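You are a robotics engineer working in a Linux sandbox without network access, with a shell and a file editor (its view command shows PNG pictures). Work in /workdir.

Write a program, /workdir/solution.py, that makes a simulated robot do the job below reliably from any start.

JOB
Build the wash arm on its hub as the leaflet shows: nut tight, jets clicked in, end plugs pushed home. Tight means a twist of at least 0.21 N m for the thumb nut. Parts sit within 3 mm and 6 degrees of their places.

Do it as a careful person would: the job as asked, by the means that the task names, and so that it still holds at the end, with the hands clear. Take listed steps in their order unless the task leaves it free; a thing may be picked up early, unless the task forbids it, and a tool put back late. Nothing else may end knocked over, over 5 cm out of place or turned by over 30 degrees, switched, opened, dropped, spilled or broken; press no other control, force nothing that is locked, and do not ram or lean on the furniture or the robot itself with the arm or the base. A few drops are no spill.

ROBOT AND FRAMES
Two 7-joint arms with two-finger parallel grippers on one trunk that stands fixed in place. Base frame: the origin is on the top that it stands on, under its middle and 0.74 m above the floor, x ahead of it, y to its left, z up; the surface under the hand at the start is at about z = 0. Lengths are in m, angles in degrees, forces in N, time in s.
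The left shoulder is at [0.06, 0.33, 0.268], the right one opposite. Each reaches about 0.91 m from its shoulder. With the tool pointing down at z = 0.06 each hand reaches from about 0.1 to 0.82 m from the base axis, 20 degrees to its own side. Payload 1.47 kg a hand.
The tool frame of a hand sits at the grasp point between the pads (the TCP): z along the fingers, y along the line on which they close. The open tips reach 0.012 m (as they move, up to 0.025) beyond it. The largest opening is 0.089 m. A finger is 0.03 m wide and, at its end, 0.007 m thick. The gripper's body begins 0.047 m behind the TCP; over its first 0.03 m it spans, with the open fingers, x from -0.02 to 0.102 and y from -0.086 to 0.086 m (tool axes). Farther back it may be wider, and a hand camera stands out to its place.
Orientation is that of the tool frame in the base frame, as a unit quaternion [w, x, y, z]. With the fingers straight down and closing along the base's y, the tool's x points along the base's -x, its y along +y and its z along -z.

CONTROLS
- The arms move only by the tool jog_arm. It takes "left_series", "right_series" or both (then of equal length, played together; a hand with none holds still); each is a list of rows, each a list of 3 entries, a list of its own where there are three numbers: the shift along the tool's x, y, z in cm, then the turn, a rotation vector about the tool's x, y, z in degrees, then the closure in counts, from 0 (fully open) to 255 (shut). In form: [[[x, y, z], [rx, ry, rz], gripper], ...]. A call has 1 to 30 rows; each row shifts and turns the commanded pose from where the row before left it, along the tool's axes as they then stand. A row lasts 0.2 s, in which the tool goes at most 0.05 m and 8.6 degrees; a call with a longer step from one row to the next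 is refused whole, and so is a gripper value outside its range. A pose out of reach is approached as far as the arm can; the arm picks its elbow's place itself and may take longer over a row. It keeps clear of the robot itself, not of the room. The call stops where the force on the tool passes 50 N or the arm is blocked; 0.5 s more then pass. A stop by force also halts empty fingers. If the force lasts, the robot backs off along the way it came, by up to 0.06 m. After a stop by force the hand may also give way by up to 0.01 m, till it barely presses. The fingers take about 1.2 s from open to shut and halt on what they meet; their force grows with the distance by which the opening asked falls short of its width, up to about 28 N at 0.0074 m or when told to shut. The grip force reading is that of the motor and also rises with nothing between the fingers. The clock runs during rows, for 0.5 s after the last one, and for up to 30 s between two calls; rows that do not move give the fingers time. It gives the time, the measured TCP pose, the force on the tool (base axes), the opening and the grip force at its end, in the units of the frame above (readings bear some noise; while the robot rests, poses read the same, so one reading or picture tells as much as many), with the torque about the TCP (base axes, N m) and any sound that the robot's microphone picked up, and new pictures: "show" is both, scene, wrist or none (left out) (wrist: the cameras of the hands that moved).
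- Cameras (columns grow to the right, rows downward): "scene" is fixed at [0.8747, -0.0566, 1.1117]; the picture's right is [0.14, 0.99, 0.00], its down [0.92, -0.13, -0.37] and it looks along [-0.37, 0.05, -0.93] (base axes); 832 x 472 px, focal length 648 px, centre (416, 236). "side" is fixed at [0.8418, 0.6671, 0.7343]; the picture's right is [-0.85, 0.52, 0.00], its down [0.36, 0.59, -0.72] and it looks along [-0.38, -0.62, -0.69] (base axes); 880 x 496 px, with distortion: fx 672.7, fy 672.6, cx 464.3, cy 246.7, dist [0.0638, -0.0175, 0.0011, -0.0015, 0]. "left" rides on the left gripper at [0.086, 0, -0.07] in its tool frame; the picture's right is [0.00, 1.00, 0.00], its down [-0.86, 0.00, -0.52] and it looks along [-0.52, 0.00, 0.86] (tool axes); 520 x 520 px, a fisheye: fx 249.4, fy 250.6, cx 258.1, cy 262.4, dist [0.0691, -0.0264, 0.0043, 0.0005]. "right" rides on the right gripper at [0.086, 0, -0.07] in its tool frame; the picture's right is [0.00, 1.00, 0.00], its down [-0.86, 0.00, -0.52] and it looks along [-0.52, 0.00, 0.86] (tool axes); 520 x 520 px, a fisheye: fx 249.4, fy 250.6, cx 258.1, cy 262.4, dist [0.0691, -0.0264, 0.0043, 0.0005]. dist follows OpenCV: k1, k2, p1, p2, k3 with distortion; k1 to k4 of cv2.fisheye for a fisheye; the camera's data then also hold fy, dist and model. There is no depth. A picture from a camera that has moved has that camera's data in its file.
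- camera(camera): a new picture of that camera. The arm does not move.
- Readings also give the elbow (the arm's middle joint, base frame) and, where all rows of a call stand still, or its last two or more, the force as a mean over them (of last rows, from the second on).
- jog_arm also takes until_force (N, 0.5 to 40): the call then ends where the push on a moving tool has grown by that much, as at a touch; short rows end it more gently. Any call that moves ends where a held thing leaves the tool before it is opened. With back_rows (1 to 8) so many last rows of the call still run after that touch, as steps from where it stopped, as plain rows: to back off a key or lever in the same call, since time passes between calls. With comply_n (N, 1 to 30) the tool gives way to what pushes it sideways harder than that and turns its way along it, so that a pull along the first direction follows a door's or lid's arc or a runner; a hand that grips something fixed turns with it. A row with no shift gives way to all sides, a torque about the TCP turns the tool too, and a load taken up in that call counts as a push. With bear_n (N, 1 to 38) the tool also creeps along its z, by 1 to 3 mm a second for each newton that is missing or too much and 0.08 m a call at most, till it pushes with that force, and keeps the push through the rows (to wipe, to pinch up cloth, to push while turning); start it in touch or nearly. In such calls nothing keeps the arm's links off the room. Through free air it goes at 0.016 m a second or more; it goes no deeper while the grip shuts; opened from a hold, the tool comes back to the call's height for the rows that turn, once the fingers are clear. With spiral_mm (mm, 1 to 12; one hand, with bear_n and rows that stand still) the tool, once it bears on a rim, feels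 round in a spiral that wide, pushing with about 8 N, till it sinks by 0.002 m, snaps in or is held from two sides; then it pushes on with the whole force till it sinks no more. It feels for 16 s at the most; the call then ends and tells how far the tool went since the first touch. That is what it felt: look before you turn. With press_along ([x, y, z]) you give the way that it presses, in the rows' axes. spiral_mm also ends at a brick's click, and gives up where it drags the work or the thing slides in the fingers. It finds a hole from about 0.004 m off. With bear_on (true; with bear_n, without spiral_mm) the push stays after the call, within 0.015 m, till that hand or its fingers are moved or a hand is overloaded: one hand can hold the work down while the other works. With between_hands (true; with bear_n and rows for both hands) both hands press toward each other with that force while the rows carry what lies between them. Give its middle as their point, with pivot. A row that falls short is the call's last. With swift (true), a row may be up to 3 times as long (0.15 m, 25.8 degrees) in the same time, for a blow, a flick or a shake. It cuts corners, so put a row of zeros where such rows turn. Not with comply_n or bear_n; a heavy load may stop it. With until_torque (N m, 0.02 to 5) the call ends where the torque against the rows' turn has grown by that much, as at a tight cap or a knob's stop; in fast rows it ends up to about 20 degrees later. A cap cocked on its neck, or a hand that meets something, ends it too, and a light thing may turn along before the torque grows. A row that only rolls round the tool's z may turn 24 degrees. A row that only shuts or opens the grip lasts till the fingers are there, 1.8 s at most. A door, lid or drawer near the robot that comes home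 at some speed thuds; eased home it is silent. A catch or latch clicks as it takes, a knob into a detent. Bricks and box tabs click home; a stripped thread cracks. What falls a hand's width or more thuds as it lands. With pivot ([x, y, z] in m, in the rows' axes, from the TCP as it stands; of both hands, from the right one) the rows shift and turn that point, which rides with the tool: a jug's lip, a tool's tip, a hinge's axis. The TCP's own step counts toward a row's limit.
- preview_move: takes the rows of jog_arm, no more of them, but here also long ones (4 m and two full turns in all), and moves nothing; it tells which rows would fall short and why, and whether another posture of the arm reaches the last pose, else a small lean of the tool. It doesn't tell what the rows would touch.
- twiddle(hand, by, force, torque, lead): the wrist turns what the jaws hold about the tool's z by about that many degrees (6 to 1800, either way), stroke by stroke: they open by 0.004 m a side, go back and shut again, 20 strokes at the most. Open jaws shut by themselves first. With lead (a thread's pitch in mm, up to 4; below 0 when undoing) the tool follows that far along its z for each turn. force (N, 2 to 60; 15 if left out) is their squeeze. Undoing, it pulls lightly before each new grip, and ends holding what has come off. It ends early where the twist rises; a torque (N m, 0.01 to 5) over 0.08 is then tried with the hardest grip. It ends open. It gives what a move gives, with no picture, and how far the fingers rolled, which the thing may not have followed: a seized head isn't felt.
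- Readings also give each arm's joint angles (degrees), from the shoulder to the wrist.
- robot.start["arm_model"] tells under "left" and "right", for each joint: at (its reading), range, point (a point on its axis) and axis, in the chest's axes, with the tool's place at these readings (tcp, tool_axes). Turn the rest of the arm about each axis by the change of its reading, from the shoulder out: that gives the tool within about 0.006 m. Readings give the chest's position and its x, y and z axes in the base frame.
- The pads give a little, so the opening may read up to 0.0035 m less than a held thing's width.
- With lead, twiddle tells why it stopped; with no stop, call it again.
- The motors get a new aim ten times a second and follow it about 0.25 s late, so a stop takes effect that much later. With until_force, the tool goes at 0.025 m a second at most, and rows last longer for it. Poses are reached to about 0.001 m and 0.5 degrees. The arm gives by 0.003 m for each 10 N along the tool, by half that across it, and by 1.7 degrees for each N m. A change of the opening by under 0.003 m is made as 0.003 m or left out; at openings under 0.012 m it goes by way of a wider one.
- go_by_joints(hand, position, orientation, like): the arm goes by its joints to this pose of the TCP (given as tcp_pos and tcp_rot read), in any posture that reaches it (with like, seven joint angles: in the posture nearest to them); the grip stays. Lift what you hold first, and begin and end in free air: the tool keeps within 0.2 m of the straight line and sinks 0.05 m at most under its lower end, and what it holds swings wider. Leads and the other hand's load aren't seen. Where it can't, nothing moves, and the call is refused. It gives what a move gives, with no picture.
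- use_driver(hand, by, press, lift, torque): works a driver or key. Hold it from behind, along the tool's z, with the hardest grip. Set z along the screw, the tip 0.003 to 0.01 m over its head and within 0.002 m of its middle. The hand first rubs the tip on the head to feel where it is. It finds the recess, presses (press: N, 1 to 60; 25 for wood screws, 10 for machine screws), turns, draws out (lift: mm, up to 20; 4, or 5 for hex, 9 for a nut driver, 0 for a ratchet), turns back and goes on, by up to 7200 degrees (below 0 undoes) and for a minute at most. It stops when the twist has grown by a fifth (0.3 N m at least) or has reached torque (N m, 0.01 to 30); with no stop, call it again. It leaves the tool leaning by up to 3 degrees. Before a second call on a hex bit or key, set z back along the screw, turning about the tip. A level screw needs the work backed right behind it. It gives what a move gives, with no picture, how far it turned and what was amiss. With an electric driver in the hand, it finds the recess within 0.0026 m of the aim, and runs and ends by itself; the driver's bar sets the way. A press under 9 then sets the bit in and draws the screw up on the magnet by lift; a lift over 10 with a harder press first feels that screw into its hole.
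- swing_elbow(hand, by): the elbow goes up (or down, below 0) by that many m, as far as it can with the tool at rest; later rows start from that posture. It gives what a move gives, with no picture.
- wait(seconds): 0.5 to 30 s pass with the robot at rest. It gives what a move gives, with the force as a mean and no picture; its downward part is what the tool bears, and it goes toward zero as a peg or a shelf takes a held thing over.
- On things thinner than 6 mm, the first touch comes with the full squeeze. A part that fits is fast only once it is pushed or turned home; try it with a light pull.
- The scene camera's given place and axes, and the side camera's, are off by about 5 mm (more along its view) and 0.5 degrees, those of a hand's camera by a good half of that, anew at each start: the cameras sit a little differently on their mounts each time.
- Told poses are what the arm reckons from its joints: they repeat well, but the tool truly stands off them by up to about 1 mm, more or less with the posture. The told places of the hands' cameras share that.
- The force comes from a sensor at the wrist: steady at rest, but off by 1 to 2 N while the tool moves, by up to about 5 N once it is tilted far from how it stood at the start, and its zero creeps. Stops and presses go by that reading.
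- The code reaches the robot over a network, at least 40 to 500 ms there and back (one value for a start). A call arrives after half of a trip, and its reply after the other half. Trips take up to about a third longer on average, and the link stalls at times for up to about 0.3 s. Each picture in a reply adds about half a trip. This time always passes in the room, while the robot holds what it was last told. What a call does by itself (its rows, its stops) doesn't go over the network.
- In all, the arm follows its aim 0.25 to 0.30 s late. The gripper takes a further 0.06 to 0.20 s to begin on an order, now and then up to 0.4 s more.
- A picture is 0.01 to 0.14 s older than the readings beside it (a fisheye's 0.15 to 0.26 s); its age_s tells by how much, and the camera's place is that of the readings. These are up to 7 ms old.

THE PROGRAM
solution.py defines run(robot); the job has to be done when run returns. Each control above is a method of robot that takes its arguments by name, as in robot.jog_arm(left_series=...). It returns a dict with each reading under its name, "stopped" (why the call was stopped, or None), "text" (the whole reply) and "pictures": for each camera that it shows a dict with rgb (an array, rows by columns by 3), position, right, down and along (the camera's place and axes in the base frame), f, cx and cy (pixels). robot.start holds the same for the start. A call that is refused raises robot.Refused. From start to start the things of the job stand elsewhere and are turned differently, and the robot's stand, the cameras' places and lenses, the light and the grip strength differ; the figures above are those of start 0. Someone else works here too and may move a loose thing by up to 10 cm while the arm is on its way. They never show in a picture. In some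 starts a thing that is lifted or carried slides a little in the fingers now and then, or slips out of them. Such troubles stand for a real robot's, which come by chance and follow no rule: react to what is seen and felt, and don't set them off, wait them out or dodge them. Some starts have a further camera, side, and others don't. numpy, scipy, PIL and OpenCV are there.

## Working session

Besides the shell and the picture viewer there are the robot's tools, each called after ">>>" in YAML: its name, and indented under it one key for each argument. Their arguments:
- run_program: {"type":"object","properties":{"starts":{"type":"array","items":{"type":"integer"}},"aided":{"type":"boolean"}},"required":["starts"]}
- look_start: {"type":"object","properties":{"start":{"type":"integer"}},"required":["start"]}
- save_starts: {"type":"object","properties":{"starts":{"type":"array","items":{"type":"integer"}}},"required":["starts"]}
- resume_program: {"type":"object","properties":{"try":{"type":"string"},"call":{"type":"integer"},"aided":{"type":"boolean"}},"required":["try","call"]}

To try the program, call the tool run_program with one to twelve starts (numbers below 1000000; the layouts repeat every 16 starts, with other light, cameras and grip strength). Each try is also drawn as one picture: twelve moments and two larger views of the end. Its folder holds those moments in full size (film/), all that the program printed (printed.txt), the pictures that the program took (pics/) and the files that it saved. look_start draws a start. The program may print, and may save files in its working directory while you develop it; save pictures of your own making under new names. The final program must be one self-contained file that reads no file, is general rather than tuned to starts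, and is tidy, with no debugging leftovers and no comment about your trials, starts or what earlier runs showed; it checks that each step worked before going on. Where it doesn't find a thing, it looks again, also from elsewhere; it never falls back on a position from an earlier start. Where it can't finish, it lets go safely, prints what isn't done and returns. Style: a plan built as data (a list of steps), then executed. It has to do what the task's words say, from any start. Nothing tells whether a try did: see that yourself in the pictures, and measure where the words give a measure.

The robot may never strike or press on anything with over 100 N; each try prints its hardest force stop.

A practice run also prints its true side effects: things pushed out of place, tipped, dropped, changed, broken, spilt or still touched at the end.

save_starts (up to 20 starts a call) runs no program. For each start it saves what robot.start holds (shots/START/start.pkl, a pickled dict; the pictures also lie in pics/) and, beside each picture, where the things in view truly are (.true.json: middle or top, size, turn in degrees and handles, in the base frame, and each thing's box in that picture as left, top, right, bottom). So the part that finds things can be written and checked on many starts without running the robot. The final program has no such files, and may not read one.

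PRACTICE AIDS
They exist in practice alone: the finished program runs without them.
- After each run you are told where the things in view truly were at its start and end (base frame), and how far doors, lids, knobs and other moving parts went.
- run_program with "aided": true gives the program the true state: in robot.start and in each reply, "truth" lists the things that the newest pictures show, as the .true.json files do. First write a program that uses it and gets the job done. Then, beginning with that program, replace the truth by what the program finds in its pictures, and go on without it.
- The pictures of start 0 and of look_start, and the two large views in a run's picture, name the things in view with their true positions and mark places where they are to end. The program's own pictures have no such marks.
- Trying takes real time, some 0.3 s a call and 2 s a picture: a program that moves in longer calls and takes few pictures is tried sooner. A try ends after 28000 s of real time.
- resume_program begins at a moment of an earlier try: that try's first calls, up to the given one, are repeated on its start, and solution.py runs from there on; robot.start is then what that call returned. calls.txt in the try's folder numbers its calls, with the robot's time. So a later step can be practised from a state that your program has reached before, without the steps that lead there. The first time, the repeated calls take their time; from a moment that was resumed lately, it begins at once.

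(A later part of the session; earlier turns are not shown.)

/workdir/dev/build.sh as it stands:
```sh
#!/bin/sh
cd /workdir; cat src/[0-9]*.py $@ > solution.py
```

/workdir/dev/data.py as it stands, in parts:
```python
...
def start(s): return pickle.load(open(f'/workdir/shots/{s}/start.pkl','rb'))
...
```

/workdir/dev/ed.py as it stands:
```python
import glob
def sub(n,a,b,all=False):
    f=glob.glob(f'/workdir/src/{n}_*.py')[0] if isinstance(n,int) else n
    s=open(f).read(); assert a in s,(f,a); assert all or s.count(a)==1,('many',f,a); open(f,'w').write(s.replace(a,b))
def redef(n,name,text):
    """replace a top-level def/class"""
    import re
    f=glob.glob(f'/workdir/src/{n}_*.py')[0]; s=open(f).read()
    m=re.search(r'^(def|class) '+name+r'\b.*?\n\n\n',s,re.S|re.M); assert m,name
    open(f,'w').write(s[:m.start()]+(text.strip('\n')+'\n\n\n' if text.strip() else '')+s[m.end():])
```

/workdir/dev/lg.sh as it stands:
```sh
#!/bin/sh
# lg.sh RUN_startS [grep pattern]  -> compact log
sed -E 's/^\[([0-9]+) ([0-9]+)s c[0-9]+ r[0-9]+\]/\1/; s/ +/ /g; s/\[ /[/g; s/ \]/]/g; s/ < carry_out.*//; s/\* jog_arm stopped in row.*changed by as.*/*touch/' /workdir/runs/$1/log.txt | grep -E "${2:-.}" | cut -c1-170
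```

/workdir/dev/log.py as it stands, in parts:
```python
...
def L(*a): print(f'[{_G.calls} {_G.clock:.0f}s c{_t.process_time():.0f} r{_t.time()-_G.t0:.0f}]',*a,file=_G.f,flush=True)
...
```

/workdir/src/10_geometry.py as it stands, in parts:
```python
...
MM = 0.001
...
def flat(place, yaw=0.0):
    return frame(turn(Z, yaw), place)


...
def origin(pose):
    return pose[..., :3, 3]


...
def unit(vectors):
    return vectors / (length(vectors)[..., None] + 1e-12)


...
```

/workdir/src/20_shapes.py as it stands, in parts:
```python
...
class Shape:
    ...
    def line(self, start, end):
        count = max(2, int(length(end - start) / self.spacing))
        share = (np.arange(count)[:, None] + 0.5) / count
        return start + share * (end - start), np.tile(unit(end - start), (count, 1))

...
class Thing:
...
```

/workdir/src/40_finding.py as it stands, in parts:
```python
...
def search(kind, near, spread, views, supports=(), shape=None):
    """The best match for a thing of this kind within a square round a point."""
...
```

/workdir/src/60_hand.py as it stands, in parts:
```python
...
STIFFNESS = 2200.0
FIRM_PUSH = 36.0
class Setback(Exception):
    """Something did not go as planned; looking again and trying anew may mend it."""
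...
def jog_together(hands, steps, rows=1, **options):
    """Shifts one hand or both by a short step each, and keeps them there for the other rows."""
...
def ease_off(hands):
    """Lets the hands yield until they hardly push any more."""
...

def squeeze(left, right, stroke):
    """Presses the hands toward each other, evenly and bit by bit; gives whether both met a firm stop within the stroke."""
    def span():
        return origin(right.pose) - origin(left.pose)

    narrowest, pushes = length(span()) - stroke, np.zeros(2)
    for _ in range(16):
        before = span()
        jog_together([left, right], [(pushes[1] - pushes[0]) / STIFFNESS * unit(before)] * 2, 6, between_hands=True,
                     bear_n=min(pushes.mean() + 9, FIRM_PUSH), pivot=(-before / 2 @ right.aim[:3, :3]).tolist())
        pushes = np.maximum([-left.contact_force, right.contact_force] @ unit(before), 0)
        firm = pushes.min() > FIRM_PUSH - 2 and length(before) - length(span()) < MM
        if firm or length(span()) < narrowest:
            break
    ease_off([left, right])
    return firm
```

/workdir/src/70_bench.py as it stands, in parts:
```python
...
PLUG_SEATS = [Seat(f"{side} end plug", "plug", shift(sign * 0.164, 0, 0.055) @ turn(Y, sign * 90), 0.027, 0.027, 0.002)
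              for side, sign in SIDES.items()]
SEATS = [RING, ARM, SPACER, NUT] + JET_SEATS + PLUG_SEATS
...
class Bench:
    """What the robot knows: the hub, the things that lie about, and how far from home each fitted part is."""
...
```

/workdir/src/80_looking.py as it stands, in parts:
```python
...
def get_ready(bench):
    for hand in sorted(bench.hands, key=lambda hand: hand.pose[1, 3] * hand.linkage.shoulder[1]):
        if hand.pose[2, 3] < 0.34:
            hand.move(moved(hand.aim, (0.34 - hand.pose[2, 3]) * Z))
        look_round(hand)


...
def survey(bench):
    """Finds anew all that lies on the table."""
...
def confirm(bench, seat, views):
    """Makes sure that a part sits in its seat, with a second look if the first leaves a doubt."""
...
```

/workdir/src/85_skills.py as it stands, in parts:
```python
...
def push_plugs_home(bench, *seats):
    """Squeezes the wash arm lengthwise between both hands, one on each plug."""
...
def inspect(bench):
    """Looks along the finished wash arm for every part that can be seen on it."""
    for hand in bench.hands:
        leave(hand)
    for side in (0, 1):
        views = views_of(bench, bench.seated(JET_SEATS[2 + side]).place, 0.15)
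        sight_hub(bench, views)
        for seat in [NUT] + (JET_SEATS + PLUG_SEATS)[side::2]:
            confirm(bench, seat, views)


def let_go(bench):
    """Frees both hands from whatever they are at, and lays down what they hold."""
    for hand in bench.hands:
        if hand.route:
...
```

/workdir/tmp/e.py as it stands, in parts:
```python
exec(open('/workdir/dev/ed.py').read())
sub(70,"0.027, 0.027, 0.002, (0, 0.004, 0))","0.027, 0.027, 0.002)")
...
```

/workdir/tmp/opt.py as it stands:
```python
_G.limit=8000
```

>>> run_program:
  starts: [90,98,99,103,104,106,107,108,110,111]

```text
start 90: the program ran to its end; ended at 1491 s after 614 calls; force stops 0; side effects: none; picture: runs/030_start90/film.png
truly, at the start (base frame, m): wash arm hub middle [0.483, -0.496, 0.047], turned 92.0 degrees; bearing ring middle [0.41, -0.223, 0.023], turned 167.0 degrees; wash arm middle [0.398, -0.766, 0.025], turned 43.0 degrees; end plug middle [0.344, -0.243, 0.029], turned -18.0 degrees; end plug middle [0.35, -0.185, 0.029], turned 90.0 degrees; brass spacer middle [0.473, -0.127, 0.014], turned 54.0 degrees; blue jet middle [0.558, -0.214, 0.008], turned 160.0 degrees; blue jet middle [0.408, -0.314, 0.008], turned 1.0 degrees; red jet middle [0.515, -0.27, 0.021], turned 90.0 degrees; blue jet middle [0.465, -0.17, 0.021], turned 90.0 degrees; blue jet middle [0.302, -0.122, 0.008], turned -146.0 degrees; red jet middle [0.465, -0.27, 0.021], turned 90.0 degrees; thumb nut middle [0.41, -0.165, 0.027], turned 90.0 degrees; blue saucer middle [0.33, 0.05, 0.018], turned 90.0 degrees; wash arm leaflet middle [0.109, -0.676, 0.133], turned 95.0 degrees; glass holder middle [0.21, 0.047, 0.035], turned 90.0 degrees
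truly, at the end (base frame, m): wash arm hub middle [0.482, -0.494, 0.047], turned 92.0 degrees; bearing ring middle [0.482, -0.495, 0.035], turned 164.0 degrees; wash arm middle [0.482, -0.494, 0.055], turned 89.0 degrees; end plug middle [0.484, -0.329, 0.055], turned 89.0 degrees; end plug middle [0.48, -0.659, 0.055], turned -91.0 degrees; brass spacer middle [0.482, -0.494, 0.076], turned 98.0 degrees; blue jet middle [0.481, -0.583, 0.069], turned 3.0 degrees; blue jet middle [0.483, -0.405, 0.069], turned 6.0 degrees; red jet middle [0.48, -0.624, 0.069], turned 104.0 degrees; blue jet middle [0.483, -0.446, 0.069], turned 180.0 degrees; blue jet middle [0.481, -0.542, 0.069], turned 44.0 degrees; red jet middle [0.484, -0.364, 0.069], turned -166.0 degrees; thumb nut middle [0.482, -0.494, 0.088], turned 80.0 degrees
The wash arm is built.

start 98: the program ran to its end; ended at 1663 s after 664 calls; force stops 0; side effects: none; picture: runs/030_start98/film.png
truly, at the start (base frame, m): wash arm hub middle [0.539, -0.129, 0.047], turned -32.0 degrees; bearing ring middle [0.529, 0.17, 0.023], turned -67.0 degrees; wash arm middle [0.527, -0.401, 0.025], turned 52.0 degrees; end plug middle [0.4, 0.195, 0.029], turned -90.0 degrees; end plug middle [0.4, 0.265, 0.029], turned 90.0 degrees; brass spacer middle [0.516, 0.324, 0.014], turned -150.0 degrees; blue jet middle [0.348, 0.3, 0.008], turned -37.0 degrees; blue jet middle [0.608, 0.225, 0.008], turned 46.0 degrees; red jet middle [0.611, 0.134, 0.008], turned -74.0 degrees; blue jet middle [0.611, 0.299, 0.008], turned -4.0 degrees; blue jet middle [0.565, 0.28, 0.021], turned 90.0 degrees; red jet middle [0.604, 0.178, 0.008], turned -84.0 degrees; thumb nut middle [0.512, 0.27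, 0.027], turned 169.0 degrees; wash arm leaflet middle [0.184, -0.017, 0.133], turned 84.0 degrees; green drying board middle [0.48, 0.23, 0.013], turned 90.0 degrees; glass holder middle [0.26, 0.497, 0.035], turned 90.0 degrees
truly, at the end (base frame, m): wash arm hub middle [0.539, -0.129, 0.047], turned -33.0 degrees; bearing ring middle [0.54, -0.13, 0.035], turned -84.0 degrees; wash arm middle [0.539, -0.129, 0.055], turned -48.0 degrees; end plug middle [0.65, -0.251, 0.055], turned -48.0 degrees; end plug middle [0.428, -0.007, 0.055], turned 132.0 degrees; brass spacer middle [0.54, -0.129, 0.076], turned -173.0 degrees; blue jet middle [0.48, -0.063, 0.069], turned 5.0 degrees; blue jet middle [0.599, -0.195, 0.069], turned 62.0 degrees; red jet middle [0.627, -0.225, 0.069], turned -6.0 degrees; blue jet middle [0.572, -0.165, 0.069], turned -5.0 degrees; blue jet middle [0.507, -0.093, 0.069], turned -111.0 degrees; red jet middle [0.452, -0.033, 0.069], turned -2.0 degrees; thumb nut middle [0.539, -0.129, 0.088], turned 134.0 degrees
Could not fit the bearing ring: stopped in row 6 (left hand): the held thing left the tool; the commanded pose is now the measured one.
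Could not let go: the ring slipped out of the fingers.
The wash arm is built.

start 99: the program ran to its end; ended at 1848 s after 758 calls; force stops 0; side effects: none; picture: runs/030_start99/film.png
truly, at the start (base frame, m): wash arm hub middle [0.442, -0.502, 0.047], turned 78.0 degrees; bearing ring middle [0.416, -0.3, 0.023], turned -156.0 degrees; wash arm middle [0.485, -0.861, 0.025], turned 80.0 degrees; end plug middle [0.35, -0.255, 0.029], turned -90.0 degrees; end plug middle [0.35, -0.185, 0.029], turned 90.0 degrees; brass spacer middle [0.471, -0.312, 0.015], turned -76.0 degrees; blue jet middle [0.515, -0.22, 0.021], turned 90.0 degrees; blue jet middle [0.465, -0.22, 0.021], turned 90.0 degrees; red jet middle [0.556, -0.295, 0.011], turned -77.0 degrees; blue jet middle [0.559, -0.15, 0.008], turned 66.0 degrees; blue jet middle [0.515, -0.17, 0.021], turned 90.0 degrees; red jet middle [0.527, -0.319, 0.008], turned -76.0 degrees; thumb nut middle [0.37, -0.122, 0.013], turned 73.0 degrees; blue saucer middle [0.33, 0.05, 0.018], turned 90.0 degrees; green drying board middle [0.43, -0.22, 0.013], turned 90.0 degrees; red napkin middle [0.482, 0.227, 0.028], its own corners [[0.503, 0.197, 0.001], [0.484, 0.351, 0.001], [0.386, 0.163, 0.027], [0.468, 0.078, 0.009]], 21% lying open
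truly, at the end (base frame, m): wash arm hub middle [0.441, -0.501, 0.047], turned 78.0 degrees; bearing ring middle [0.441, -0.501, 0.035], turned -164.0 degrees; wash arm middle [0.441, -0.5, 0.055], turned -87.0 degrees; end plug middle [0.434, -0.336, 0.055], turned 93.0 degrees; end plug middle [0.449, -0.665, 0.055], turned -87.0 degrees; brass spacer middle [0.441, -0.5, 0.076], turned -116.0 degrees; blue jet middle [0.439, -0.452, 0.069], turned -179.0 degrees; blue jet middle [0.445, -0.589, 0.069], turned -22.0 degrees; red jet middle [0.447, -0.63, 0.069], turned -26.0 degrees; blue jet middle [0.437, -0.411, 0.069], turned 8.0 degrees; blue jet middle [0.443, -0.548, 0.069], turned -162.0 degrees; red jet middle [0.435, -0.371, 0.069], turned -175.0 degrees; thumb nut middle [0.441, -0.501, 0.088], turned 83.0 degrees
Could not fit the inner jet on the first side: the blue jet slipped out of the fingers.
The wash arm is built.

start 103: the program ran to its end; ended at 1654 s after 692 calls; force stops 0; side effects: none; picture: runs/030_start103/film.png
truly, at the start (base frame, m): wash arm hub middle [0.462, 0.073, 0.047], turned -141.0 degrees; bearing ring middle [0.46, 0.275, 0.023], turned 90.0 degrees; wash arm middle [0.406, -0.283, 0.026], turned 116.0 degrees; end plug middle [0.4, 0.295, 0.029], turned -90.0 degrees; end plug middle [0.4, 0.365, 0.029], turned 90.0 degrees; brass spacer middle [0.603, 0.359, 0.014], turned 141.0 degrees; blue jet middle [0.511, 0.229, 0.008], turned 143.0 degrees; blue jet middle [0.515, 0.33, 0.021], turned 90.0 degrees; red jet middle [0.563, 0.236, 0.008], turned -4.0 degrees; blue jet middle [0.368, 0.427, 0.008], turned 73.0 degrees; blue jet middle [0.612, 0.425, 0.008], turned 6.0 degrees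; red jet middle [0.515, 0.28, 0.021], turned 90.0 degrees; thumb nut middle [0.481, 0.458, 0.009], turned -131.0 degrees; yellow drying board middle [0.476, -0.269, 0.008], turned 99.0 degrees; glass holder middle [0.26, 0.597, 0.035], turned 90.0 degrees; tall coffee glass middle [0.165, 0.62, 0.066], turned 90.0 degrees
truly, at the end (base frame, m): wash arm hub middle [0.461, 0.071, 0.047], turned -142.0 degrees; bearing ring middle [0.461, 0.071, 0.035], turned 88.0 degrees; wash arm middle [0.461, 0.072, 0.055], turned 136.0 degrees; end plug middle [0.579, -0.044, 0.055], turned -44.0 degrees; end plug middle [0.343, 0.187, 0.055], turned 136.0 degrees; brass spacer middle [0.461, 0.072, 0.076], turned 96.0 degrees; blue jet middle [0.397, 0.134, 0.069], turned 97.0 degrees; blue jet middle [0.427, 0.105, 0.069], turned 77.0 degrees; red jet middle [0.368, 0.162, 0.069], turned 58.0 degrees; blue jet middle [0.525, 0.009, 0.069], turned 71.0 degrees; blue jet middle [0.495, 0.038, 0.069], turned 68.0 degrees; red jet middle [0.554, -0.019, 0.069], turned 45.0 degrees; thumb nut middle [0.461, 0.071, 0.088], turned -150.0 degrees
Could not fit the middle jet on the second side: no hand can get there.
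Could not fit the middle jet on the second side: no hand can get there.
The wash arm is built.

start 104: the program ran to its end; ended at 1630 s after 705 calls; force stops 0; side effects: none; picture: runs/030_start104/film.png
truly, at the start (base frame, m): wash arm hub middle [0.493, -0.096, 0.047], turned 93.0 degrees; bearing ring middle [0.46, 0.175, 0.023], turned 90.0 degrees; wash arm middle [0.536, -0.409, 0.026], turned -72.0 degrees; end plug middle [0.4, 0.195, 0.029], turned -90.0 degrees; end plug middle [0.4, 0.265, 0.029], turned 90.0 degrees; brass spacer middle [0.441, 0.285, 0.022], turned 98.0 degrees; blue jet middle [0.509, 0.33, 0.008], turned 94.0 degrees; blue jet middle [0.548, 0.128, 0.008], turned 173.0 degrees; red jet middle [0.404, 0.089, 0.008], turned 102.0 degrees; blue jet middle [0.546, 0.325, 0.008], turned -176.0 degrees; blue jet middle [0.606, 0.272, 0.008], turned -105.0 degrees; red jet middle [0.607, 0.16, 0.008], turned 30.0 degrees; thumb nut middle [0.351, 0.315, 0.012], turned 42.0 degrees; wash arm leaflet middle [0.2, 0.011, 0.133], turned 99.0 degrees; green drying board middle [0.48, 0.23, 0.013], turned 90.0 degrees; glass holder middle [0.26, 0.497, 0.035], turned 90.0 degrees
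truly, at the end (base frame, m): wash arm hub middle [0.491, -0.096, 0.047], turned 94.0 degrees; bearing ring middle [0.491, -0.096, 0.035], turned 90.0 degrees; wash arm middle [0.491, -0.096, 0.055], turned 50.0 degrees; end plug middle [0.597, 0.03, 0.055], turned 50.0 degrees; end plug middle [0.384, -0.222, 0.055], turned -130.0 degrees; brass spacer middle [0.491, -0.096, 0.076], turned 98.0 degrees; blue jet middle [0.522, -0.06, 0.069], turned 159.0 degrees; blue jet middle [0.46, -0.133, 0.069], turned -19.0 degrees; red jet middle [0.575, 0.003, 0.069], turned -85.0 degrees; blue jet middle [0.548, -0.029, 0.069], turned -4.0 degrees; blue jet middle [0.433, -0.164, 0.069], turned 168.0 degrees; red jet middle [0.407, -0.196, 0.069], turned 125.0 degrees; thumb nut middle [0.491, -0.096, 0.088], turned -63.0 degrees
Could not fit the inner jet on the second side: the fingers met something on their way to the blue jet.
Could not fit the inner jet on the second side: no hand can get there.
Could not fit the middle jet on the first side: the fingers met something on their way to the blue jet.
The wash arm is built.

start 106: the program ran to its end; ended at 1525 s after 599 calls; force stops 0; side effects: none; picture: runs/030_start106/film.png
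truly, at the start (base frame, m): wash arm hub middle [0.483, -0.496, 0.047], turned 92.0 degrees; bearing ring middle [0.41, -0.223, 0.023], turned 167.0 degrees; wash arm middle [0.398, -0.766, 0.025], turned 43.0 degrees; end plug middle [0.344, -0.243, 0.029], turned -18.0 degrees; end plug middle [0.35, -0.185, 0.029], turned 90.0 degrees; brass spacer middle [0.473, -0.127, 0.014], turned 54.0 degrees; blue jet middle [0.558, -0.214, 0.008], turned 160.0 degrees; blue jet middle [0.408, -0.314, 0.008], turned 1.0 degrees; red jet middle [0.515, -0.27, 0.021], turned 90.0 degrees; blue jet middle [0.465, -0.17, 0.021], turned 90.0 degrees; blue jet middle [0.302, -0.122, 0.008], turned -146.0 degrees; red jet middle [0.465, -0.27, 0.021], turned 90.0 degrees; thumb nut middle [0.41, -0.165, 0.027], turned 90.0 degrees; wash arm leaflet middle [0.109, -0.676, 0.133], turned 95.0 degrees; blue saucer middle [0.33, 0.05, 0.018], turned 90.0 degrees; glass holder middle [0.21, 0.047, 0.035], turned 90.0 degrees
truly, at the end (base frame, m): wash arm hub middle [0.484, -0.497, 0.047], turned 92.0 degrees; bearing ring middle [0.484, -0.498, 0.035], turned 162.0 degrees; wash arm middle [0.484, -0.497, 0.055], turned 91.0 degrees; end plug middle [0.48, -0.332, 0.055], turned 91.0 degrees; end plug middle [0.487, -0.662, 0.055], turned -89.0 degrees; brass spacer middle [0.484, -0.498, 0.076], turned 102.0 degrees; blue jet middle [0.486, -0.586, 0.069], turned 2.0 degrees; blue jet middle [0.482, -0.408, 0.069], turned 8.0 degrees; red jet middle [0.487, -0.627, 0.069], turned 91.0 degrees; blue jet middle [0.483, -0.449, 0.069], turned -173.0 degrees; blue jet middle [0.485, -0.545, 0.069], turned 48.0 degrees; red jet middle [0.481, -0.367, 0.069], turned -163.0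 degrees; thumb nut middle [0.484, -0.497, 0.088], turned 82.0 degrees
The wash arm is built.

start 107: the program ran to its end; ended at 1778 s after 629 calls; force stops 0; side effects: none; picture: runs/030_start107/film.png
truly, at the start (base frame, m): wash arm hub middle [0.433, -0.567, 0.047], turned 88.0 degrees; bearing ring middle [0.4, -0.285, 0.023], turned 105.0 degrees; wash arm middle [0.455, -0.861, 0.026], turned 96.0 degrees; end plug middle [0.353, -0.345, 0.02], turned -52.0 degrees; end plug middle [0.302, -0.227, 0.029], turned -126.0 degrees; brass spacer middle [0.386, -0.232, 0.022], turned 105.0 degrees; blue jet middle [0.56, -0.247, 0.008], turned 98.0 degrees; blue jet middle [0.44, -0.218, 0.021], turned 105.0 degrees; red jet middle [0.56, -0.287, 0.008], turned 79.0 degrees; blue jet middle [0.427, -0.17, 0.021], turned 105.0 degrees; blue jet middle [0.452, -0.114, 0.008], turned 90.0 degrees; red jet middle [0.452, -0.267, 0.021], turned 105.0 degrees; thumb nut middle [0.373, -0.179, 0.027], turned 105.0 degrees; blue saucer middle [0.33, 0.05, 0.018], turned 90.0 degrees; green drying board middle [0.406, -0.227, 0.013], turned 105.0 degrees; wash arm leaflet middle [0.095, -0.614, 0.133], turned 94.0 degrees
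truly, at the end (base frame, m): wash arm hub middle [0.433, -0.567, 0.047], turned 87.0 degrees; bearing ring middle [0.433, -0.567, 0.035], turned 101.0 degrees; wash arm middle [0.433, -0.567, 0.055], turned -84.0 degrees; end plug middle [0.451, -0.731, 0.055], turned -84.0 degrees; end plug middle [0.415, -0.403, 0.055], turned 96.0 degrees; brass spacer middle [0.434, -0.566, 0.076], turned 104.0 degrees; blue jet middle [0.438, -0.614, 0.069], turned -12.0 degrees; blue jet middle [0.443, -0.655, 0.069], turned 171.0 degrees; red jet middle [0.447, -0.696, 0.069], turned 27.0 degrees; blue jet middle [0.424, -0.478, 0.069], turned 53.0 degrees; blue jet middle [0.428, -0.519, 0.069], turned -6.0 degrees; red jet middle [0.419, -0.437, 0.069], turned -138.0 degrees; thumb nut middle [0.433, -0.567, 0.088], turned -28.0 degrees
The wash arm is built.

start 108: the program ran to its end; ended at 2009 s after 738 calls; force stops 0; side effects: none; picture: runs/030_start108/film.png
truly, at the start (base frame, m): wash arm hub middle [0.432, -0.05, 0.047], turned -136.0 degrees; bearing ring middle [0.462, 0.133, 0.014], turned 71.0 degrees; wash arm middle [0.536, -0.403, 0.026], turned -78.0 degrees; end plug middle [0.4, 0.195, 0.029], turned -90.0 degrees; end plug middle [0.4, 0.265, 0.029], turned 90.0 degrees; brass spacer middle [0.402, 0.324, 0.013], turned 12.0 degrees; blue jet middle [0.589, 0.327, 0.008], turned 36.0 degrees; blue jet middle [0.515, 0.23, 0.021], turned 90.0 degrees; red jet middle [0.607, 0.179, 0.008], turned 6.0 degrees; blue jet middle [0.488, 0.333, 0.008], turned -77.0 degrees; blue jet middle [0.565, 0.28, 0.021], turned 90.0 degrees; red jet middle [0.53, 0.132, 0.008], turned 165.0 degrees; thumb nut middle [0.46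, 0.285, 0.027], turned 90.0 degrees; wash arm leaflet middle [0.187, 0.015, 0.133], turned 92.0 degrees; glass holder middle [0.26, 0.497, 0.035], turned 90.0 degrees; tall coffee glass middle [0.165, 0.52, 0.066], turned 90.0 degrees
truly, at the end (base frame, m): wash arm hub middle [0.432, -0.05, 0.047], turned -136.0 degrees; bearing ring middle [0.432, -0.05, 0.035], turned 37.0 degrees; wash arm middle [0.433, -0.05, 0.055], turned -90.0 degrees; end plug middle [0.433, 0.115, 0.055], turned 90.0 degrees; end plug middle [0.433, -0.215, 0.055], turned -90.0 degrees; brass spacer middle [0.432, -0.05, 0.076], turned 52.0 degrees; blue jet middle [0.433, -0.002, 0.069], turned 20.0 degrees; blue jet middle [0.433, -0.098, 0.069], turned 44.0 degrees; red jet middle [0.433, -0.18, 0.069], turned -109.0 degrees; blue jet middle [0.433, -0.139, 0.069], turned -161.0 degrees; blue jet middle [0.433, 0.039, 0.069], turned -138.0 degrees; red jet middle [0.433, 0.08, 0.069], turned 86.0 degrees; thumb nut middle [0.432, -0.05, 0.088], turned 39.0 degrees
Could not fit the inner jet on the first side: the blue jet slipped out of the fingers.
Could not fit the first end plug: the plug slipped out of the fingers.
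The wash arm is built.

start 110: the program ran to its end; ended at 1604 s after 590 calls; force stops 0; side effects: none; picture: runs/030_start110/film.png
truly, at the start (base frame, m): wash arm hub middle [0.425, -0.048, 0.047], turned 21.0 degrees; bearing ring middle [0.46, 0.175, 0.023], turned 90.0 degrees; wash arm middle [0.505, -0.376, 0.026], turned 161.0 degrees; end plug middle [0.4, 0.195, 0.029], turned -90.0 degrees; end plug middle [0.4, 0.265, 0.029], turned 90.0 degrees; brass spacer middle [0.494, 0.273, 0.022], turned -158.0 degrees; blue jet middle [0.565, 0.23, 0.021], turned 90.0 degrees; blue jet middle [0.515, 0.23, 0.021], turned 90.0 degrees; red jet middle [0.508, 0.127, 0.008], turned 158.0 degrees; blue jet middle [0.503, 0.333, 0.008], turned -126.0 degrees; blue jet middle [0.565, 0.28, 0.021], turned 90.0 degrees; red jet middle [0.515, 0.18, 0.021], turned 90.0 degrees; thumb nut middle [0.441, 0.334, 0.015], turned -179.0 degrees; green drying board middle [0.48, 0.23, 0.013], turned 90.0 degrees; wash arm leaflet middle [0.159, -0.009, 0.133], turned 91.0 degrees; blue saucer middle [0.38, 0.5, 0.018], turned 90.0 degrees
truly, at the end (base frame, m): wash arm hub middle [0.425, -0.048, 0.047], turned 21.0 degrees; bearing ring middle [0.425, -0.048, 0.035], turned 96.0 degrees; wash arm middle [0.425, -0.048, 0.055], turned 126.0 degrees; end plug middle [0.521, -0.182, 0.055], turned -54.0 degrees; end plug middle [0.328, 0.086, 0.055], turned 126.0 degrees; brass spacer middle [0.425, -0.048, 0.076], turned -158.0 degrees; blue jet middle [0.477, -0.12, 0.069], turned 38.0 degrees; blue jet middle [0.453, -0.087, 0.069], turned 67.0 degrees; red jet middle [0.349, 0.058, 0.069], turned 159.0 degrees; blue jet middle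 [0.373, 0.025, 0.069], turned -163.0 degrees; blue jet middle [0.397, -0.009, 0.069], turned 32.0 degrees; red jet middle [0.5, -0.153, 0.069], turned 35.0 degrees; thumb nut middle [0.425, -0.048, 0.088], turned -3.0 degrees
The wash arm is built.

start 111: the program ran to its end; ended at 1699 s after 640 calls; force stops 0; side effects: none; picture: runs/030_start111/film.png
truly, at the start (base frame, m): wash arm hub middle [0.403, -0.489, 0.047], turned -143.0 degrees; bearing ring middle [0.562, -0.277, 0.013], turned 89.0 degrees; wash arm middle [0.481, -0.78, 0.025], turned -132.0 degrees; end plug middle [0.359, -0.291, 0.029], turned 85.0 degrees; end plug middle [0.344, -0.173, 0.029], turned 178.0 degrees; brass spacer middle [0.54, -0.23, 0.022], turned 89.0 degrees; blue jet middle [0.3, -0.225, 0.008], turned -19.0 degrees; blue jet middle [0.393, -0.118, 0.008], turned 0.0 degrees; red jet middle [0.515, -0.27, 0.021], turned 90.0 degrees; blue jet middle [0.465, -0.17, 0.021], turned 90.0 degrees; blue jet middle [0.515, -0.17, 0.021], turned 90.0 degrees; red jet middle [0.509, -0.322, 0.008], turned 26.0 degrees; thumb nut middle [0.328, -0.122, 0.013], turned -176.0 degrees; blue saucer middle [0.33, 0.05, 0.018], turned 90.0 degrees; wash arm leaflet middle [0.154, -0.641, 0.133], turned 87.0 degrees; green drying board middle [0.43, -0.22, 0.013], turned 90.0 degrees
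truly, at the end (base frame, m): wash arm hub middle [0.402, -0.489, 0.047], turned -143.0 degrees; bearing ring middle [0.402, -0.489, 0.035], turned 6.0 degrees; wash arm middle [0.402, -0.489, 0.055], turned -67.0 degrees; end plug middle [0.333, -0.324, 0.054], turned 114.0 degrees; end plug middle [0.465, -0.641, 0.055], turned -67.0 degrees; brass spacer middle [0.401, -0.49, 0.076], turned 51.0 degrees; blue jet middle [0.436, -0.571, 0.069], turned 14.0 degrees; blue jet middle [0.367, -0.407, 0.069], turned -14.0 degrees; red jet middle [0.452, -0.609, 0.069], turned 21.0 degrees; blue jet middle [0.42, -0.533, 0.069], turned 23.0 degrees; blue jet middle [0.383, -0.445, 0.069], turned -9.0 degrees; red jet middle [0.352, -0.369, 0.069], turned 19.0 degrees; thumb nut middle [0.402, -0.489, 0.088], turned 77.0 degrees
Could not fit the second end plug: no hand can get there.
The wash arm is built.
```

```bash
cd /workdir; ls runs/030_start111; tail -75 runs/030_start111/calls.txt | cut -c1-200; ls runs/030_start111/pics | tail -24 | grep png
```

```text
calls.txt
film
film.png
pics
printed.txt
solution.py
566 1539.4 s jog_arm
567 1541.0 s jog_arm
568 1542.9 s jog_arm
569 1544.5 s jog_arm
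570 1546.5 s jog_arm
571 1549.5 s go_by_joints
572 1551.3 s go_by_joints
573 1553.0 s go_by_joints
574 1554.8 s jog_arm
575 1557.3 s go_by_joints
576 1559.6 s go_by_joints
577 1561.1 s jog_arm
578 1565.3 s jog_arm
579 1567.1 s jog_arm
580 1568.4 s jog_arm
581 1571.1 s jog_arm
582 1573.0 s jog_arm
583 1574.9 s go_by_joints
584 1576.6 s go_by_joints
585 1578.2 s go_by_joints
586 1579.7 s jog_arm
587 1583.8 s jog_arm
588 1585.3 s jog_arm
589 1586.6 s jog_arm
590 1589.2 s jog_arm
591 1591.3 s jog_arm
592 1593.4 s jog_arm
593 1595.5 s jog_arm
594 1597.6 s jog_arm
595 1599.7 s jog_arm
596 1601.8 s jog_arm
597 1602.9 s jog_arm
598 1604.0 s jog_arm
599 1605.1 s jog_arm
600 1607.1 s jog_arm
601 1609.6 s jog_arm
602 1612.3 s go_by_joints
603 1614.7 s go_by_joints
604 1616.3 s go_by_joints
605 1618.6 s jog_arm
606 1620.9 s go_by_joints
607 1622.4 s jog_arm
608 1624.7 s jog_arm
609 1628.2 s go_by_joints
610 1629.7 s jog_arm
611 1632.0 s jog_arm
612 1636.2 s jog_arm
613 1639.1 s go_by_joints
614 1640.6 s jog_arm
615 1644.7 s jog_arm
616 1646.5 s jog_arm
617 1647.8 s jog_arm
618 1650.3 s jog_arm
619 1653.1 s go_by_joints
620 1655.7 s go_by_joints
621 1658.1 s go_by_joints
622 1659.5 s jog_arm
623 1663.6 s jog_arm
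624 1665.2 s jog_arm
625 1666.5 s jog_arm
626 1669.3 s jog_arm
627 1671.5 s jog_arm
628 1673.6 s jog_arm
629 1675.8 s jog_arm
630 1677.8 s jog_arm
631 1678.9 s jog_arm
632 1680.0 s jog_arm
633 1681.9 s jog_arm
634 1684.1 s jog_arm
635 1686.2 s jog_arm
636 1688.8 s go_by_joints
637 1691.2 s go_by_joints
638 1693.6 s go_by_joints
639 1696.4 s go_by_joints
640 1699.2 s go_by_joints
628_right.png
629_right.png
637_left.png
638_left.png
659_right.png
660_right.png
662_right.png
663_right.png
666_right.png
667_right.png
674_left.png
675_left.png
```

View /workdir/runs/030_start111/film.png

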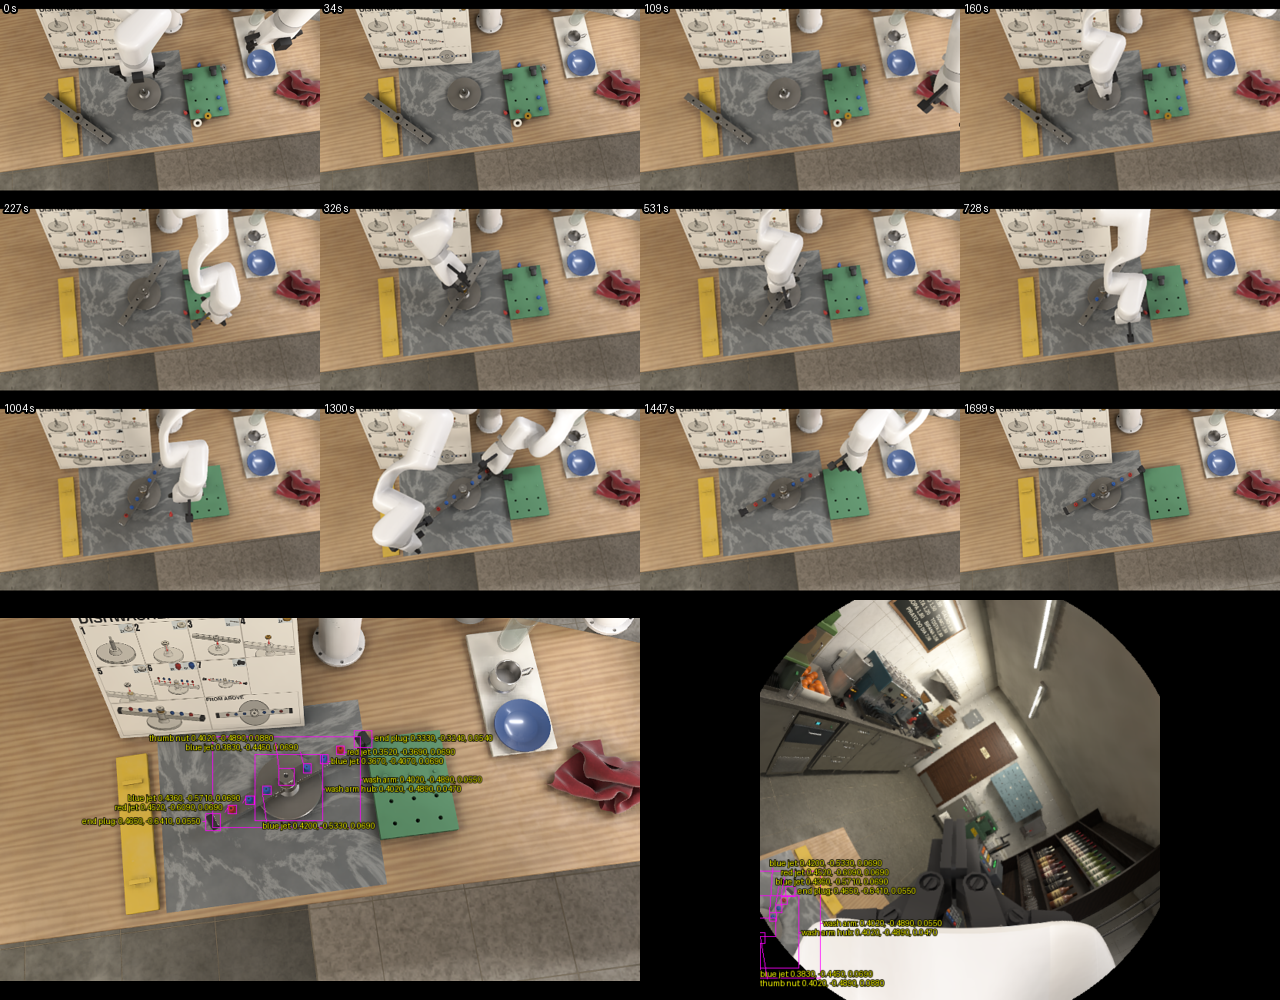

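```bash
cd /workdir; cat dev/resume.py; cat > tmp/state.py <<'E'


_run2=_run
def _run(robot):
    b=Bench(robot); get_ready(b)
    b.hub=Thing('hub',flat(np.array((.402,-.489,0)),-67)); b.short={s:0. for s in SEATS}; b.short[PLUG_SEATS[1]]=.014
    survey(b); inspect(b)
    def show():
        r=robot.camera(camera='scene'); L([(t['name'],t['centre'],t['tilt'],t['yaw']) for t in r['truth'] if 'plug' in t['name'] or t['name'] in('wash arm','wash arm hub')])
    show()
    eo=ease_off
    def ease(hs):
        show(); robot.camera(camera='left'); robot.camera(camera='right')
        if 'side' in robot.start['pictures']: robot.camera(camera='side')
        eo(hs)
    globals()['ease_off']=ease
    push_plugs_home(b,*PLUG_SEATS); show()
E
dev/build.sh dev/log.py tmp/opt.py tmp/state.py
```

```text
import sys,pickle,base64
d=pickle.load(open(f'/workdir/runs/{sys.argv[1]}/looks.pkl','rb'))['states']
c,(name,st)=[x for x in d.items() if sys.argv[2] in x[1][0]][int(sys.argv[3]) if len(sys.argv)>3 else 0]
open('/workdir/tmp/state.py','w').write(f'''
import base64 as _b
_S=_p.loads(_b.b64decode({base64.b64encode(pickle.dumps(st))!r}))
def _restore(r,b,robot):
    s=_S; b.hub=Thing(*s['hub']); b.things=[Thing(*t) for t in s['things']]; b.short={{x:s['short'][x.name] for x in SEATS if x.name in s['short']}}; b.last_seen=s['last_seen']
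    for h,m,c in zip(b.hands,s['mounts'],s['closures']): h.mount=m; h.closure=c
_wrap('__init__',after=_restore,owner=Bench)
_G.calls={c}
PLAN[:]=PLAN[[s.name for s in PLAN].index({name!r}):]
''')
print(c,name)
```

>>> resume_program:
  try: "030_start111"
  call: 640
  aided: true

```text
start 111: the program ran to its end; ended at 1837 s after 56 calls; force stops 0; side effects: arm plug1 is still touched; picture: runs/031_start111/film.png
truly, at the start (base frame, m): wash arm hub middle [0.403, -0.489, 0.047], turned -143.0 degrees; bearing ring middle [0.562, -0.277, 0.013], turned 89.0 degrees; wash arm middle [0.481, -0.78, 0.025], turned -132.0 degrees; end plug middle [0.359, -0.291, 0.029], turned 85.0 degrees; end plug middle [0.344, -0.173, 0.029], turned 178.0 degrees; brass spacer middle [0.54, -0.23, 0.022], turned 89.0 degrees; blue jet middle [0.3, -0.225, 0.008], turned -19.0 degrees; blue jet middle [0.393, -0.118, 0.008], turned 0.0 degrees; red jet middle [0.515, -0.27, 0.021], turned 90.0 degrees; blue jet middle [0.465, -0.17, 0.021], turned 90.0 degrees; blue jet middle [0.515, -0.17, 0.021], turned 90.0 degrees; red jet middle [0.509, -0.322, 0.008], turned 26.0 degrees; thumb nut middle [0.328, -0.122, 0.013], turned -176.0 degrees; blue saucer middle [0.33, 0.05, 0.018], turned 90.0 degrees; wash arm leaflet middle [0.154, -0.641, 0.133], turned 87.0 degrees; green drying board middle [0.43, -0.22, 0.013], turned 90.0 degrees
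truly, at the end (base frame, m): wash arm hub middle [0.4, -0.489, 0.047], turned -144.0 degrees; bearing ring middle [0.4, -0.489, 0.035], turned 6.0 degrees; wash arm middle [0.4, -0.489, 0.055], turned -67.0 degrees; end plug middle [0.335, -0.337, 0.055], turned 113.0 degrees; end plug middle [0.465, -0.64, 0.055], turned -67.0 degrees; brass spacer middle [0.4, -0.489, 0.076], turned 50.0 degrees; blue jet middle [0.435, -0.57, 0.069], turned 15.0 degrees; blue jet middle [0.365, -0.407, 0.069], turned -14.0 degrees; red jet middle [0.451, -0.608, 0.069], turned 22.0 degrees; blue jet middle [0.419, -0.533, 0.069], turned 23.0 degrees; blue jet middle [0.381, -0.444, 0.069], turned -8.0 degrees; red jet middle [0.349, -0.369, 0.069], turned 20.0 degrees; thumb nut middle [0.4, -0.489, 0.088], turned 76.0 degrees; green drying board middle [0.43, -0.22, 0.013], turned 90.0 degrees; yellow drying board middle [0.458, -0.827, 0.008], turned 92.0 degrees; wash arm leaflet middle [0.154, -0.641, 0.133], turned 87.0 degrees
calls 56 clock 1836 cpu 33 real 3176
```

```bash
cd /workdir; dev/lg.sh 031_start111 | tail -42 | cut -c1-170; grep "end plug'" runs/031_start111/log.txt | cut -c1-300; grep between runs/031_start111/full.txt | sed -E "s/'pivot.*\]\}//" | cut -c1-260; ls runs/031_start111/pics | grep png | tail -6
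```

```text
20 leaflet [173. -640.5 136.] t60 h-3.1 s1.08 ERR[19. 0.5 3.] (t0 y87.0)
20 tray [239.2 47.7 -0.] t0 h-0.0 s1.35
20 board [434.3 -222.8 0.] t0 h0.0 s2.37 ERR[4.3 -2.8] (t0 y90.0)
20 rest [463.1 -832. -0.] t0 h1.7 s2.45 ERR[5.1 -5.] (t0 y92.0)
20 route right [404.8 -571. 150.] z[0. -0. -1.] cam0 w75 o89 cost0.1 q[-34 -23 1 139 0 64 -33]
23 hub rotor [400.6 -488.7 0.] t0 h-67.4 s0.58
23 sits thumb nut True nut [400.6 -488.7 88.5] t0 h0.0 s0.00 ERR[-1.4 0.3 0.5] (t0 y77.0) 0.89 short 0.0
23 sits inner jet on the first side True blue jet [419. -533. 69.] t0 h0.0 s0.00 ERR[-1. -0. 0.] (t0 y23.0) 2.19 short 0.0
23 sits middle jet on the first side True blue jet [434.7 -570.9 69.] t0 h0.0 s0.00 ERR[-1.3 0.1 0.] (t0 y14.0) 2.09 short 0.0
23 sits outer jet on the first side True red jet [450.5 -608.7 69.] t0 h0.0 s0.00 ERR[-1.5 0.3 0.] (t0 y21.0) 2.12 short 0.0
23 sits first end plug True plug [463.5 -640.1 55.] t90 h-67.4 s0.00 ERR[-1.5 0.9 0.] (t0 y-67.0) 0.15 short 0.0
23 route right [345.2 -427.7 150.] z[0. -0. -1.] cam45 w75 o89 cost0.5 q[-22 -28 -7 142 -4 65 -72]
26 hub rotor [400.7 -489.6 0.] t0 h-67.4 s0.57
26 sits thumb nut True nut [400.7 -489.6 88.5] t0 h0.0 s0.00 ERR[-1.3 -0.6 0.5] (t0 y77.0) 0.98 short 0.0
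26 sits inner jet on the second side True blue jet [382.2 -445.3 69.] t0 h0.0 s0.00 ERR[-0.8 -0.3 0.] (t0 y-9.0) 2.18 short 0.0
26 sits middle jet on the second side True blue jet [366.4 -407.4 69.] t0 h0.0 s0.00 ERR[-0.6 -0.4 0.] (t0 y-14.0) 2.07 short 0.0
26 sits outer jet on the second side True red jet [350.7 -369.6 69.] t0 h0.0 s0.00 ERR[-1.3 -0.6 0.] (t0 y19.0) 2.06 short 0.0
26 sits second end plug True plug [332.6 -326.2 55.] t90 h112.6 s0.00 ERR[-0.4 -2.2 1.] (t3 y114.0) 0.44 short 13.0
27 [('wash arm hub', [0.402, -0.489, 0.047], 0, -143.0), ('wash arm', [0.402, -0.489, 0.055], 0, -67.0), ('end plug', [0.333, -0.324, 0.054], 3, 114.0), ('end plug', [0.4
27 route right [478.2 -675.6 71.4] z[-0. -0. -1.] cam-67 w0 o0 cost1.3 q[-41 11 -2 118 1 50 24]
30 hub rotor [401.4 -488.4 0.] t0 h-67.2 s0.65
31 hub rotor [401.5 -488.3 0.] t0 h-67.3 s0.66
34 *touch
34 feel 2.5 short 6.9 F[-0.1 -1.5 1.]
34 route left [315.7 -283.7 72.8] z[0.1 -0.3 -0.9] cam-67 w0 o0 cost0.9 q[69 14 4 122 -6 25 11]
39 hub rotor [401.9 -487.8 -0.] t0 h-66.8 s0.47
40 hub rotor [401.9 -487.6 -0.] t0 h-66.9 s0.49
43 *touch
43 feel 2.5 short 5.8 F[0.8 0.4 -0.2]
44 push [315.1 -285.6 70.5] F[-2. 8.5 0.] [479.8 -674.4 74.6] F[3. -8. 1.]
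45 push [315.4 -285.7 67.7] F[-5.4 18.2 2.2] [478.9 -674.3 77.7] F[6.5 -15. 1.7]
46 push [316.4 -285.5 66.7] F[-7.7 24.5 3.4] [477.9 -674. 79.6] F[11.3 -25.5 -1.4]
47 push [317.4 -286.2 65.8] F[-12.1 35.4 6.2] [476.1 -674.2 81.8] F[13.2 -31.4 -1.]
48 push [319. -291.3 66.9] F[-6.4 20.3 1.1] [475.1 -673.9 82.4] F[13.9 -34.2 0.1]
49 push [322.2 -297.5 67.5] F[-12.5 35.3 7.3] [475.4 -674.1 81.6] F[13.2 -32.6 -0.8]
50 push [321.7 -297.3 67.2] F[-11.2 32. 5.9] [475.3 -673.7 83.] F[14.4 -35. 0.4]
51 [('wash arm hub', [0.4, -0.489, 0.047], 1, -144.0), ('wash arm', [0.4, -0.489, 0.056], 3, -68.0), ('end plug', [0.337, -0.337, 0.048], 3, 112.0), ('end plug', [0.463, 
54 push [319.8 -296.1 74.7] F[-0.5 0.8 -1.2] [478. -673.5 73.5] F[1.9 -10.3 -0.4]
55 push [319.8 -295.9 75.6] F[1.4 -0.6 -0.3] [478.8 -673.4 72.1] F[0.4 -3.3 1.]
55 squeezed True
56 [('wash arm hub', [0.4, -0.489, 0.047], 0, -144.0), ('wash arm', [0.4, -0.489, 0.055], 0, -67.0), ('end plug', [0.335, -0.337, 0.055], 0, 113.0), ('end plug', [0.465, 
56 END rss 210
[27 1778s c28 r2966] [('wash arm hub', [0.402, -0.489, 0.047], 0, -143.0), ('wash arm', [0.402, -0.489, 0.055], 0, -67.0), ('end plug', [0.333, -0.324, 0.054], 3, 114.0), ('end plug', [0.465, -0.641, 0.055], 0, -67.0)]
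[51 1832s c33 r3155] [('wash arm hub', [0.4, -0.489, 0.047], 1, -144.0), ('wash arm', [0.4, -0.489, 0.056], 3, -68.0), ('end plug', [0.337, -0.337, 0.048], 3, 112.0), ('end plug', [0.463, -0.641, 0.065], 3, -68.0)]
[56 1836s c33 r3176] [('wash arm hub', [0.4, -0.489, 0.047], 0, -144.0), ('wash arm', [0.4, -0.489, 0.055], 0, -67.0), ('end plug', [0.335, -0.337, 0.055], 0, 113.0), ('end plug', [0.465, -0.64, 0.055], 0, -67.0)]
44 l jog_arm {'between_hands': True, 'bear_n': np.float64(9.0), 'pivot': [-0.21180234411397159, 0.0011861189702574268, -0.000703668682829296], 'left_series': 6, 'right_series': 6} [ 315.1 -285.6   70.5] E [0. 0. 0.] 0.0 F [-2.   8.5  0. ] q [63 37  5 99 -7 25 
45 l jog_arm {'between_hands': True, 'bear_n': np.float64(17.836117150576737), 'pivot': [-0.21112162409397656, 0.0013653261684578905, 0.0016972696825793589], 'left_series': 6, 'right_series': 6} [ 315.4 -285.7   67.7] E [0. 0. 0.] 0.0 F [-5.4 18.2  2.2] q [63 
46 l jog_arm {'between_hands': True, 'bear_n': np.float64(26.860791455571672), 'pivot': [-0.2108037415646089, 0.0008530367408147875, 0.004648372906773312], 'left_series': 6, 'right_series': 6} [ 316.4 -285.5   66.7] E [0. 0. 0.] 0.0 F [-7.7 24.5  3.4] q [63 38
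47 l jog_arm {'between_hands': True, 'bear_n': np.float64(35.90939964766743), 'pivot': [-0.21037588732816803, -4.943814046491185e-05, 0.006100089077730573], 'left_series': 6, 'right_series': 6} [ 317.4 -286.2   65.8] E [0. 0. 0.] 0.0 F [-12.1  35.4   6.2] q [6
48 l jog_arm {'between_hands': True, 'bear_n': 36.0, 'pivot': [-0.20960990082479386, -0.0012442969257685649, 0.0076526924268932785], 'left_series': 6, 'right_series': 6} [ 319.  -291.3   66.9] E [0. 0. 0.] 0.0 F [-6.4 20.3  1.1] q [63 39  5 95 -7 28  5] 
49 l jog_arm {'between_hands': True, 'bear_n': 36.0, 'pivot': [-0.20661727158210455, -0.0014077695576106023, 0.007407851837040741], 'left_series': 6, 'right_series': 6} [ 322.2 -297.5   67.5] E [0. 0. 0.] 0.0 F [-12.5  35.3   7.3] q [63 41  6 92 -7 30  5] 
50 l jog_arm {'between_hands': True, 'bear_n': 36.0, 'pivot': [-0.20328929167708082, -0.001595003749062741, 0.006713594601349665], 'left_series': 6, 'right_series': 6} [ 321.7 -297.3   67.2] E [0. 0. 0.] 0.0 F [-11.2  32.    5.9] q [63 40  6 93 -7 29  5] 
733_left.png
734_left.png
745_scene.png
746_left.png
747_right.png
750_scene.png
```

```bash
cd /workdir; grep -c 'STEP push both' runs/02[789]*/log.txt | tr '\n' ' ' | sed 's/runs.//g; s/.log.txt//g'; echo; python3 - <<'E'
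import glob,re
for d in sorted(glob.glob('/workdir/runs/02[89]_*')):
    step=None; out=[]; early=0; last=''
    for l in open(d+'/log.txt'):
        if 'STEP' in l: step=l.split('STEP')[1].strip(); snap=False
        if 'snap' in l:
            snap=True
            if not step.startswith('click'): early+=1
        if ' push ' in l and 'STEP' not in l and not snap: last=l
        if 'pressed' in l:
            F=[float(x) for x in re.search(r'F\[(.*?)\]',last)[1].split()]
            out.append(('' if snap else 'FIRM')+f'{sum(f*f for f in F)**.5:.0f}')
    print(d[-11:],early,out)
E
python3 - <<'E'
exec(open('/workdir/dev/ed.py').read())
redef(60,'squeeze','''def squeeze(left, right, stroke):
    """Presses the hands toward each other, evenly and bit by bit; gives whether both met a firm stop within the stroke.

    The arms bend aside under load, which would cock what is pushed, so each hand is led back to the line.
    """
    def places():
        return np.array([origin(left.pose), origin(right.pose)])

    start, pushes, firm = places(), np.zeros(2), 0
    along = unit(start[1] - start[0])
    for _ in range(20):
        before = places()
        steps = np.cross(along, np.cross(along, before - start)) + (pushes[1] - pushes[0]) / STIFFNESS * along
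        jog_together([left, right], steps, 6, between_hands=True, bear_n=min(pushes.mean() + 7, FIRM_PUSH),
                     pivot=((before[0] - before[1]) / 2 @ right.aim[:3, :3]).tolist())
        pushes = np.maximum([-left.contact_force, right.contact_force] @ along, 0)
        given, in_all = ((1, -1) @ (places() - earlier) @ along for earlier in (before, start))
        firm = (firm + (pushes.min() > FIRM_PUSH - 2)) * (given < MM)
        if firm == 2 or in_all > stroke:
            break
    ease_off([left, right])
    return firm == 2
''')
sub(85,'''            confirm(bench, seat, views)


def let_go''','''            confirm(bench, seat, views)
    if any(map(bench.short.get, PLUG_SEATS)):
        raise Setback("an end plug still stands out")


def let_go''')
E
dev/build.sh dev/log.py tmp/opt.py tmp/state.py
```

```text
027_start66:2 027_start69:1 027_start70:1 027_start72:1 027_start74:0 027_start75:0 027_start78:1 027_start79:1 028_start80:1 028_start81:1 028_start83:1 028_start84:1 028_start87:1 028_start89:1 028_start92:1 028_start93:1 029_start82:1 029_start85:1 029_start86:1 029_start88:1 029_start90:0 029_start91:1 029_start94:1 029_start95:1 
028_start80 0 ['21', '17', '21', '23', '21', '19']
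028_start81 0 ['13', '11', '16', '22', '10', '16']
028_start83 2 ['27', '25', '18', 'FIRM39', '10', 'FIRM37']
028_start84 0 ['22', '11', '21', '22', '12', '23']
028_start87 0 ['15', '12', '20', '23', '16', '14']
028_start89 0 ['24', '22', '16', '16', '25', '10']
028_start92 1 ['23', '18', '14', '16', '22', 'FIRM39']
028_start93 1 ['16', '19', '12', 'FIRM40', '23', '15']
029_start82 0 ['22', '10', '22', '16', '18', '11']
029_start85 0 ['21', '8', '21', '14', '19', '21']
029_start86 0 ['11', '19', '17', '11', '24', '19']
029_start88 0 ['19', '13', '13', '20', '14', '15']
029_start90 1 []
029_start91 0 ['13', '13', '23', '20', '21', '15']
029_start94 1 ['16', 'FIRM38', '21', '21', '11', '15']
029_start95 0 ['12', '9', '16', '22', '21', '19']
```

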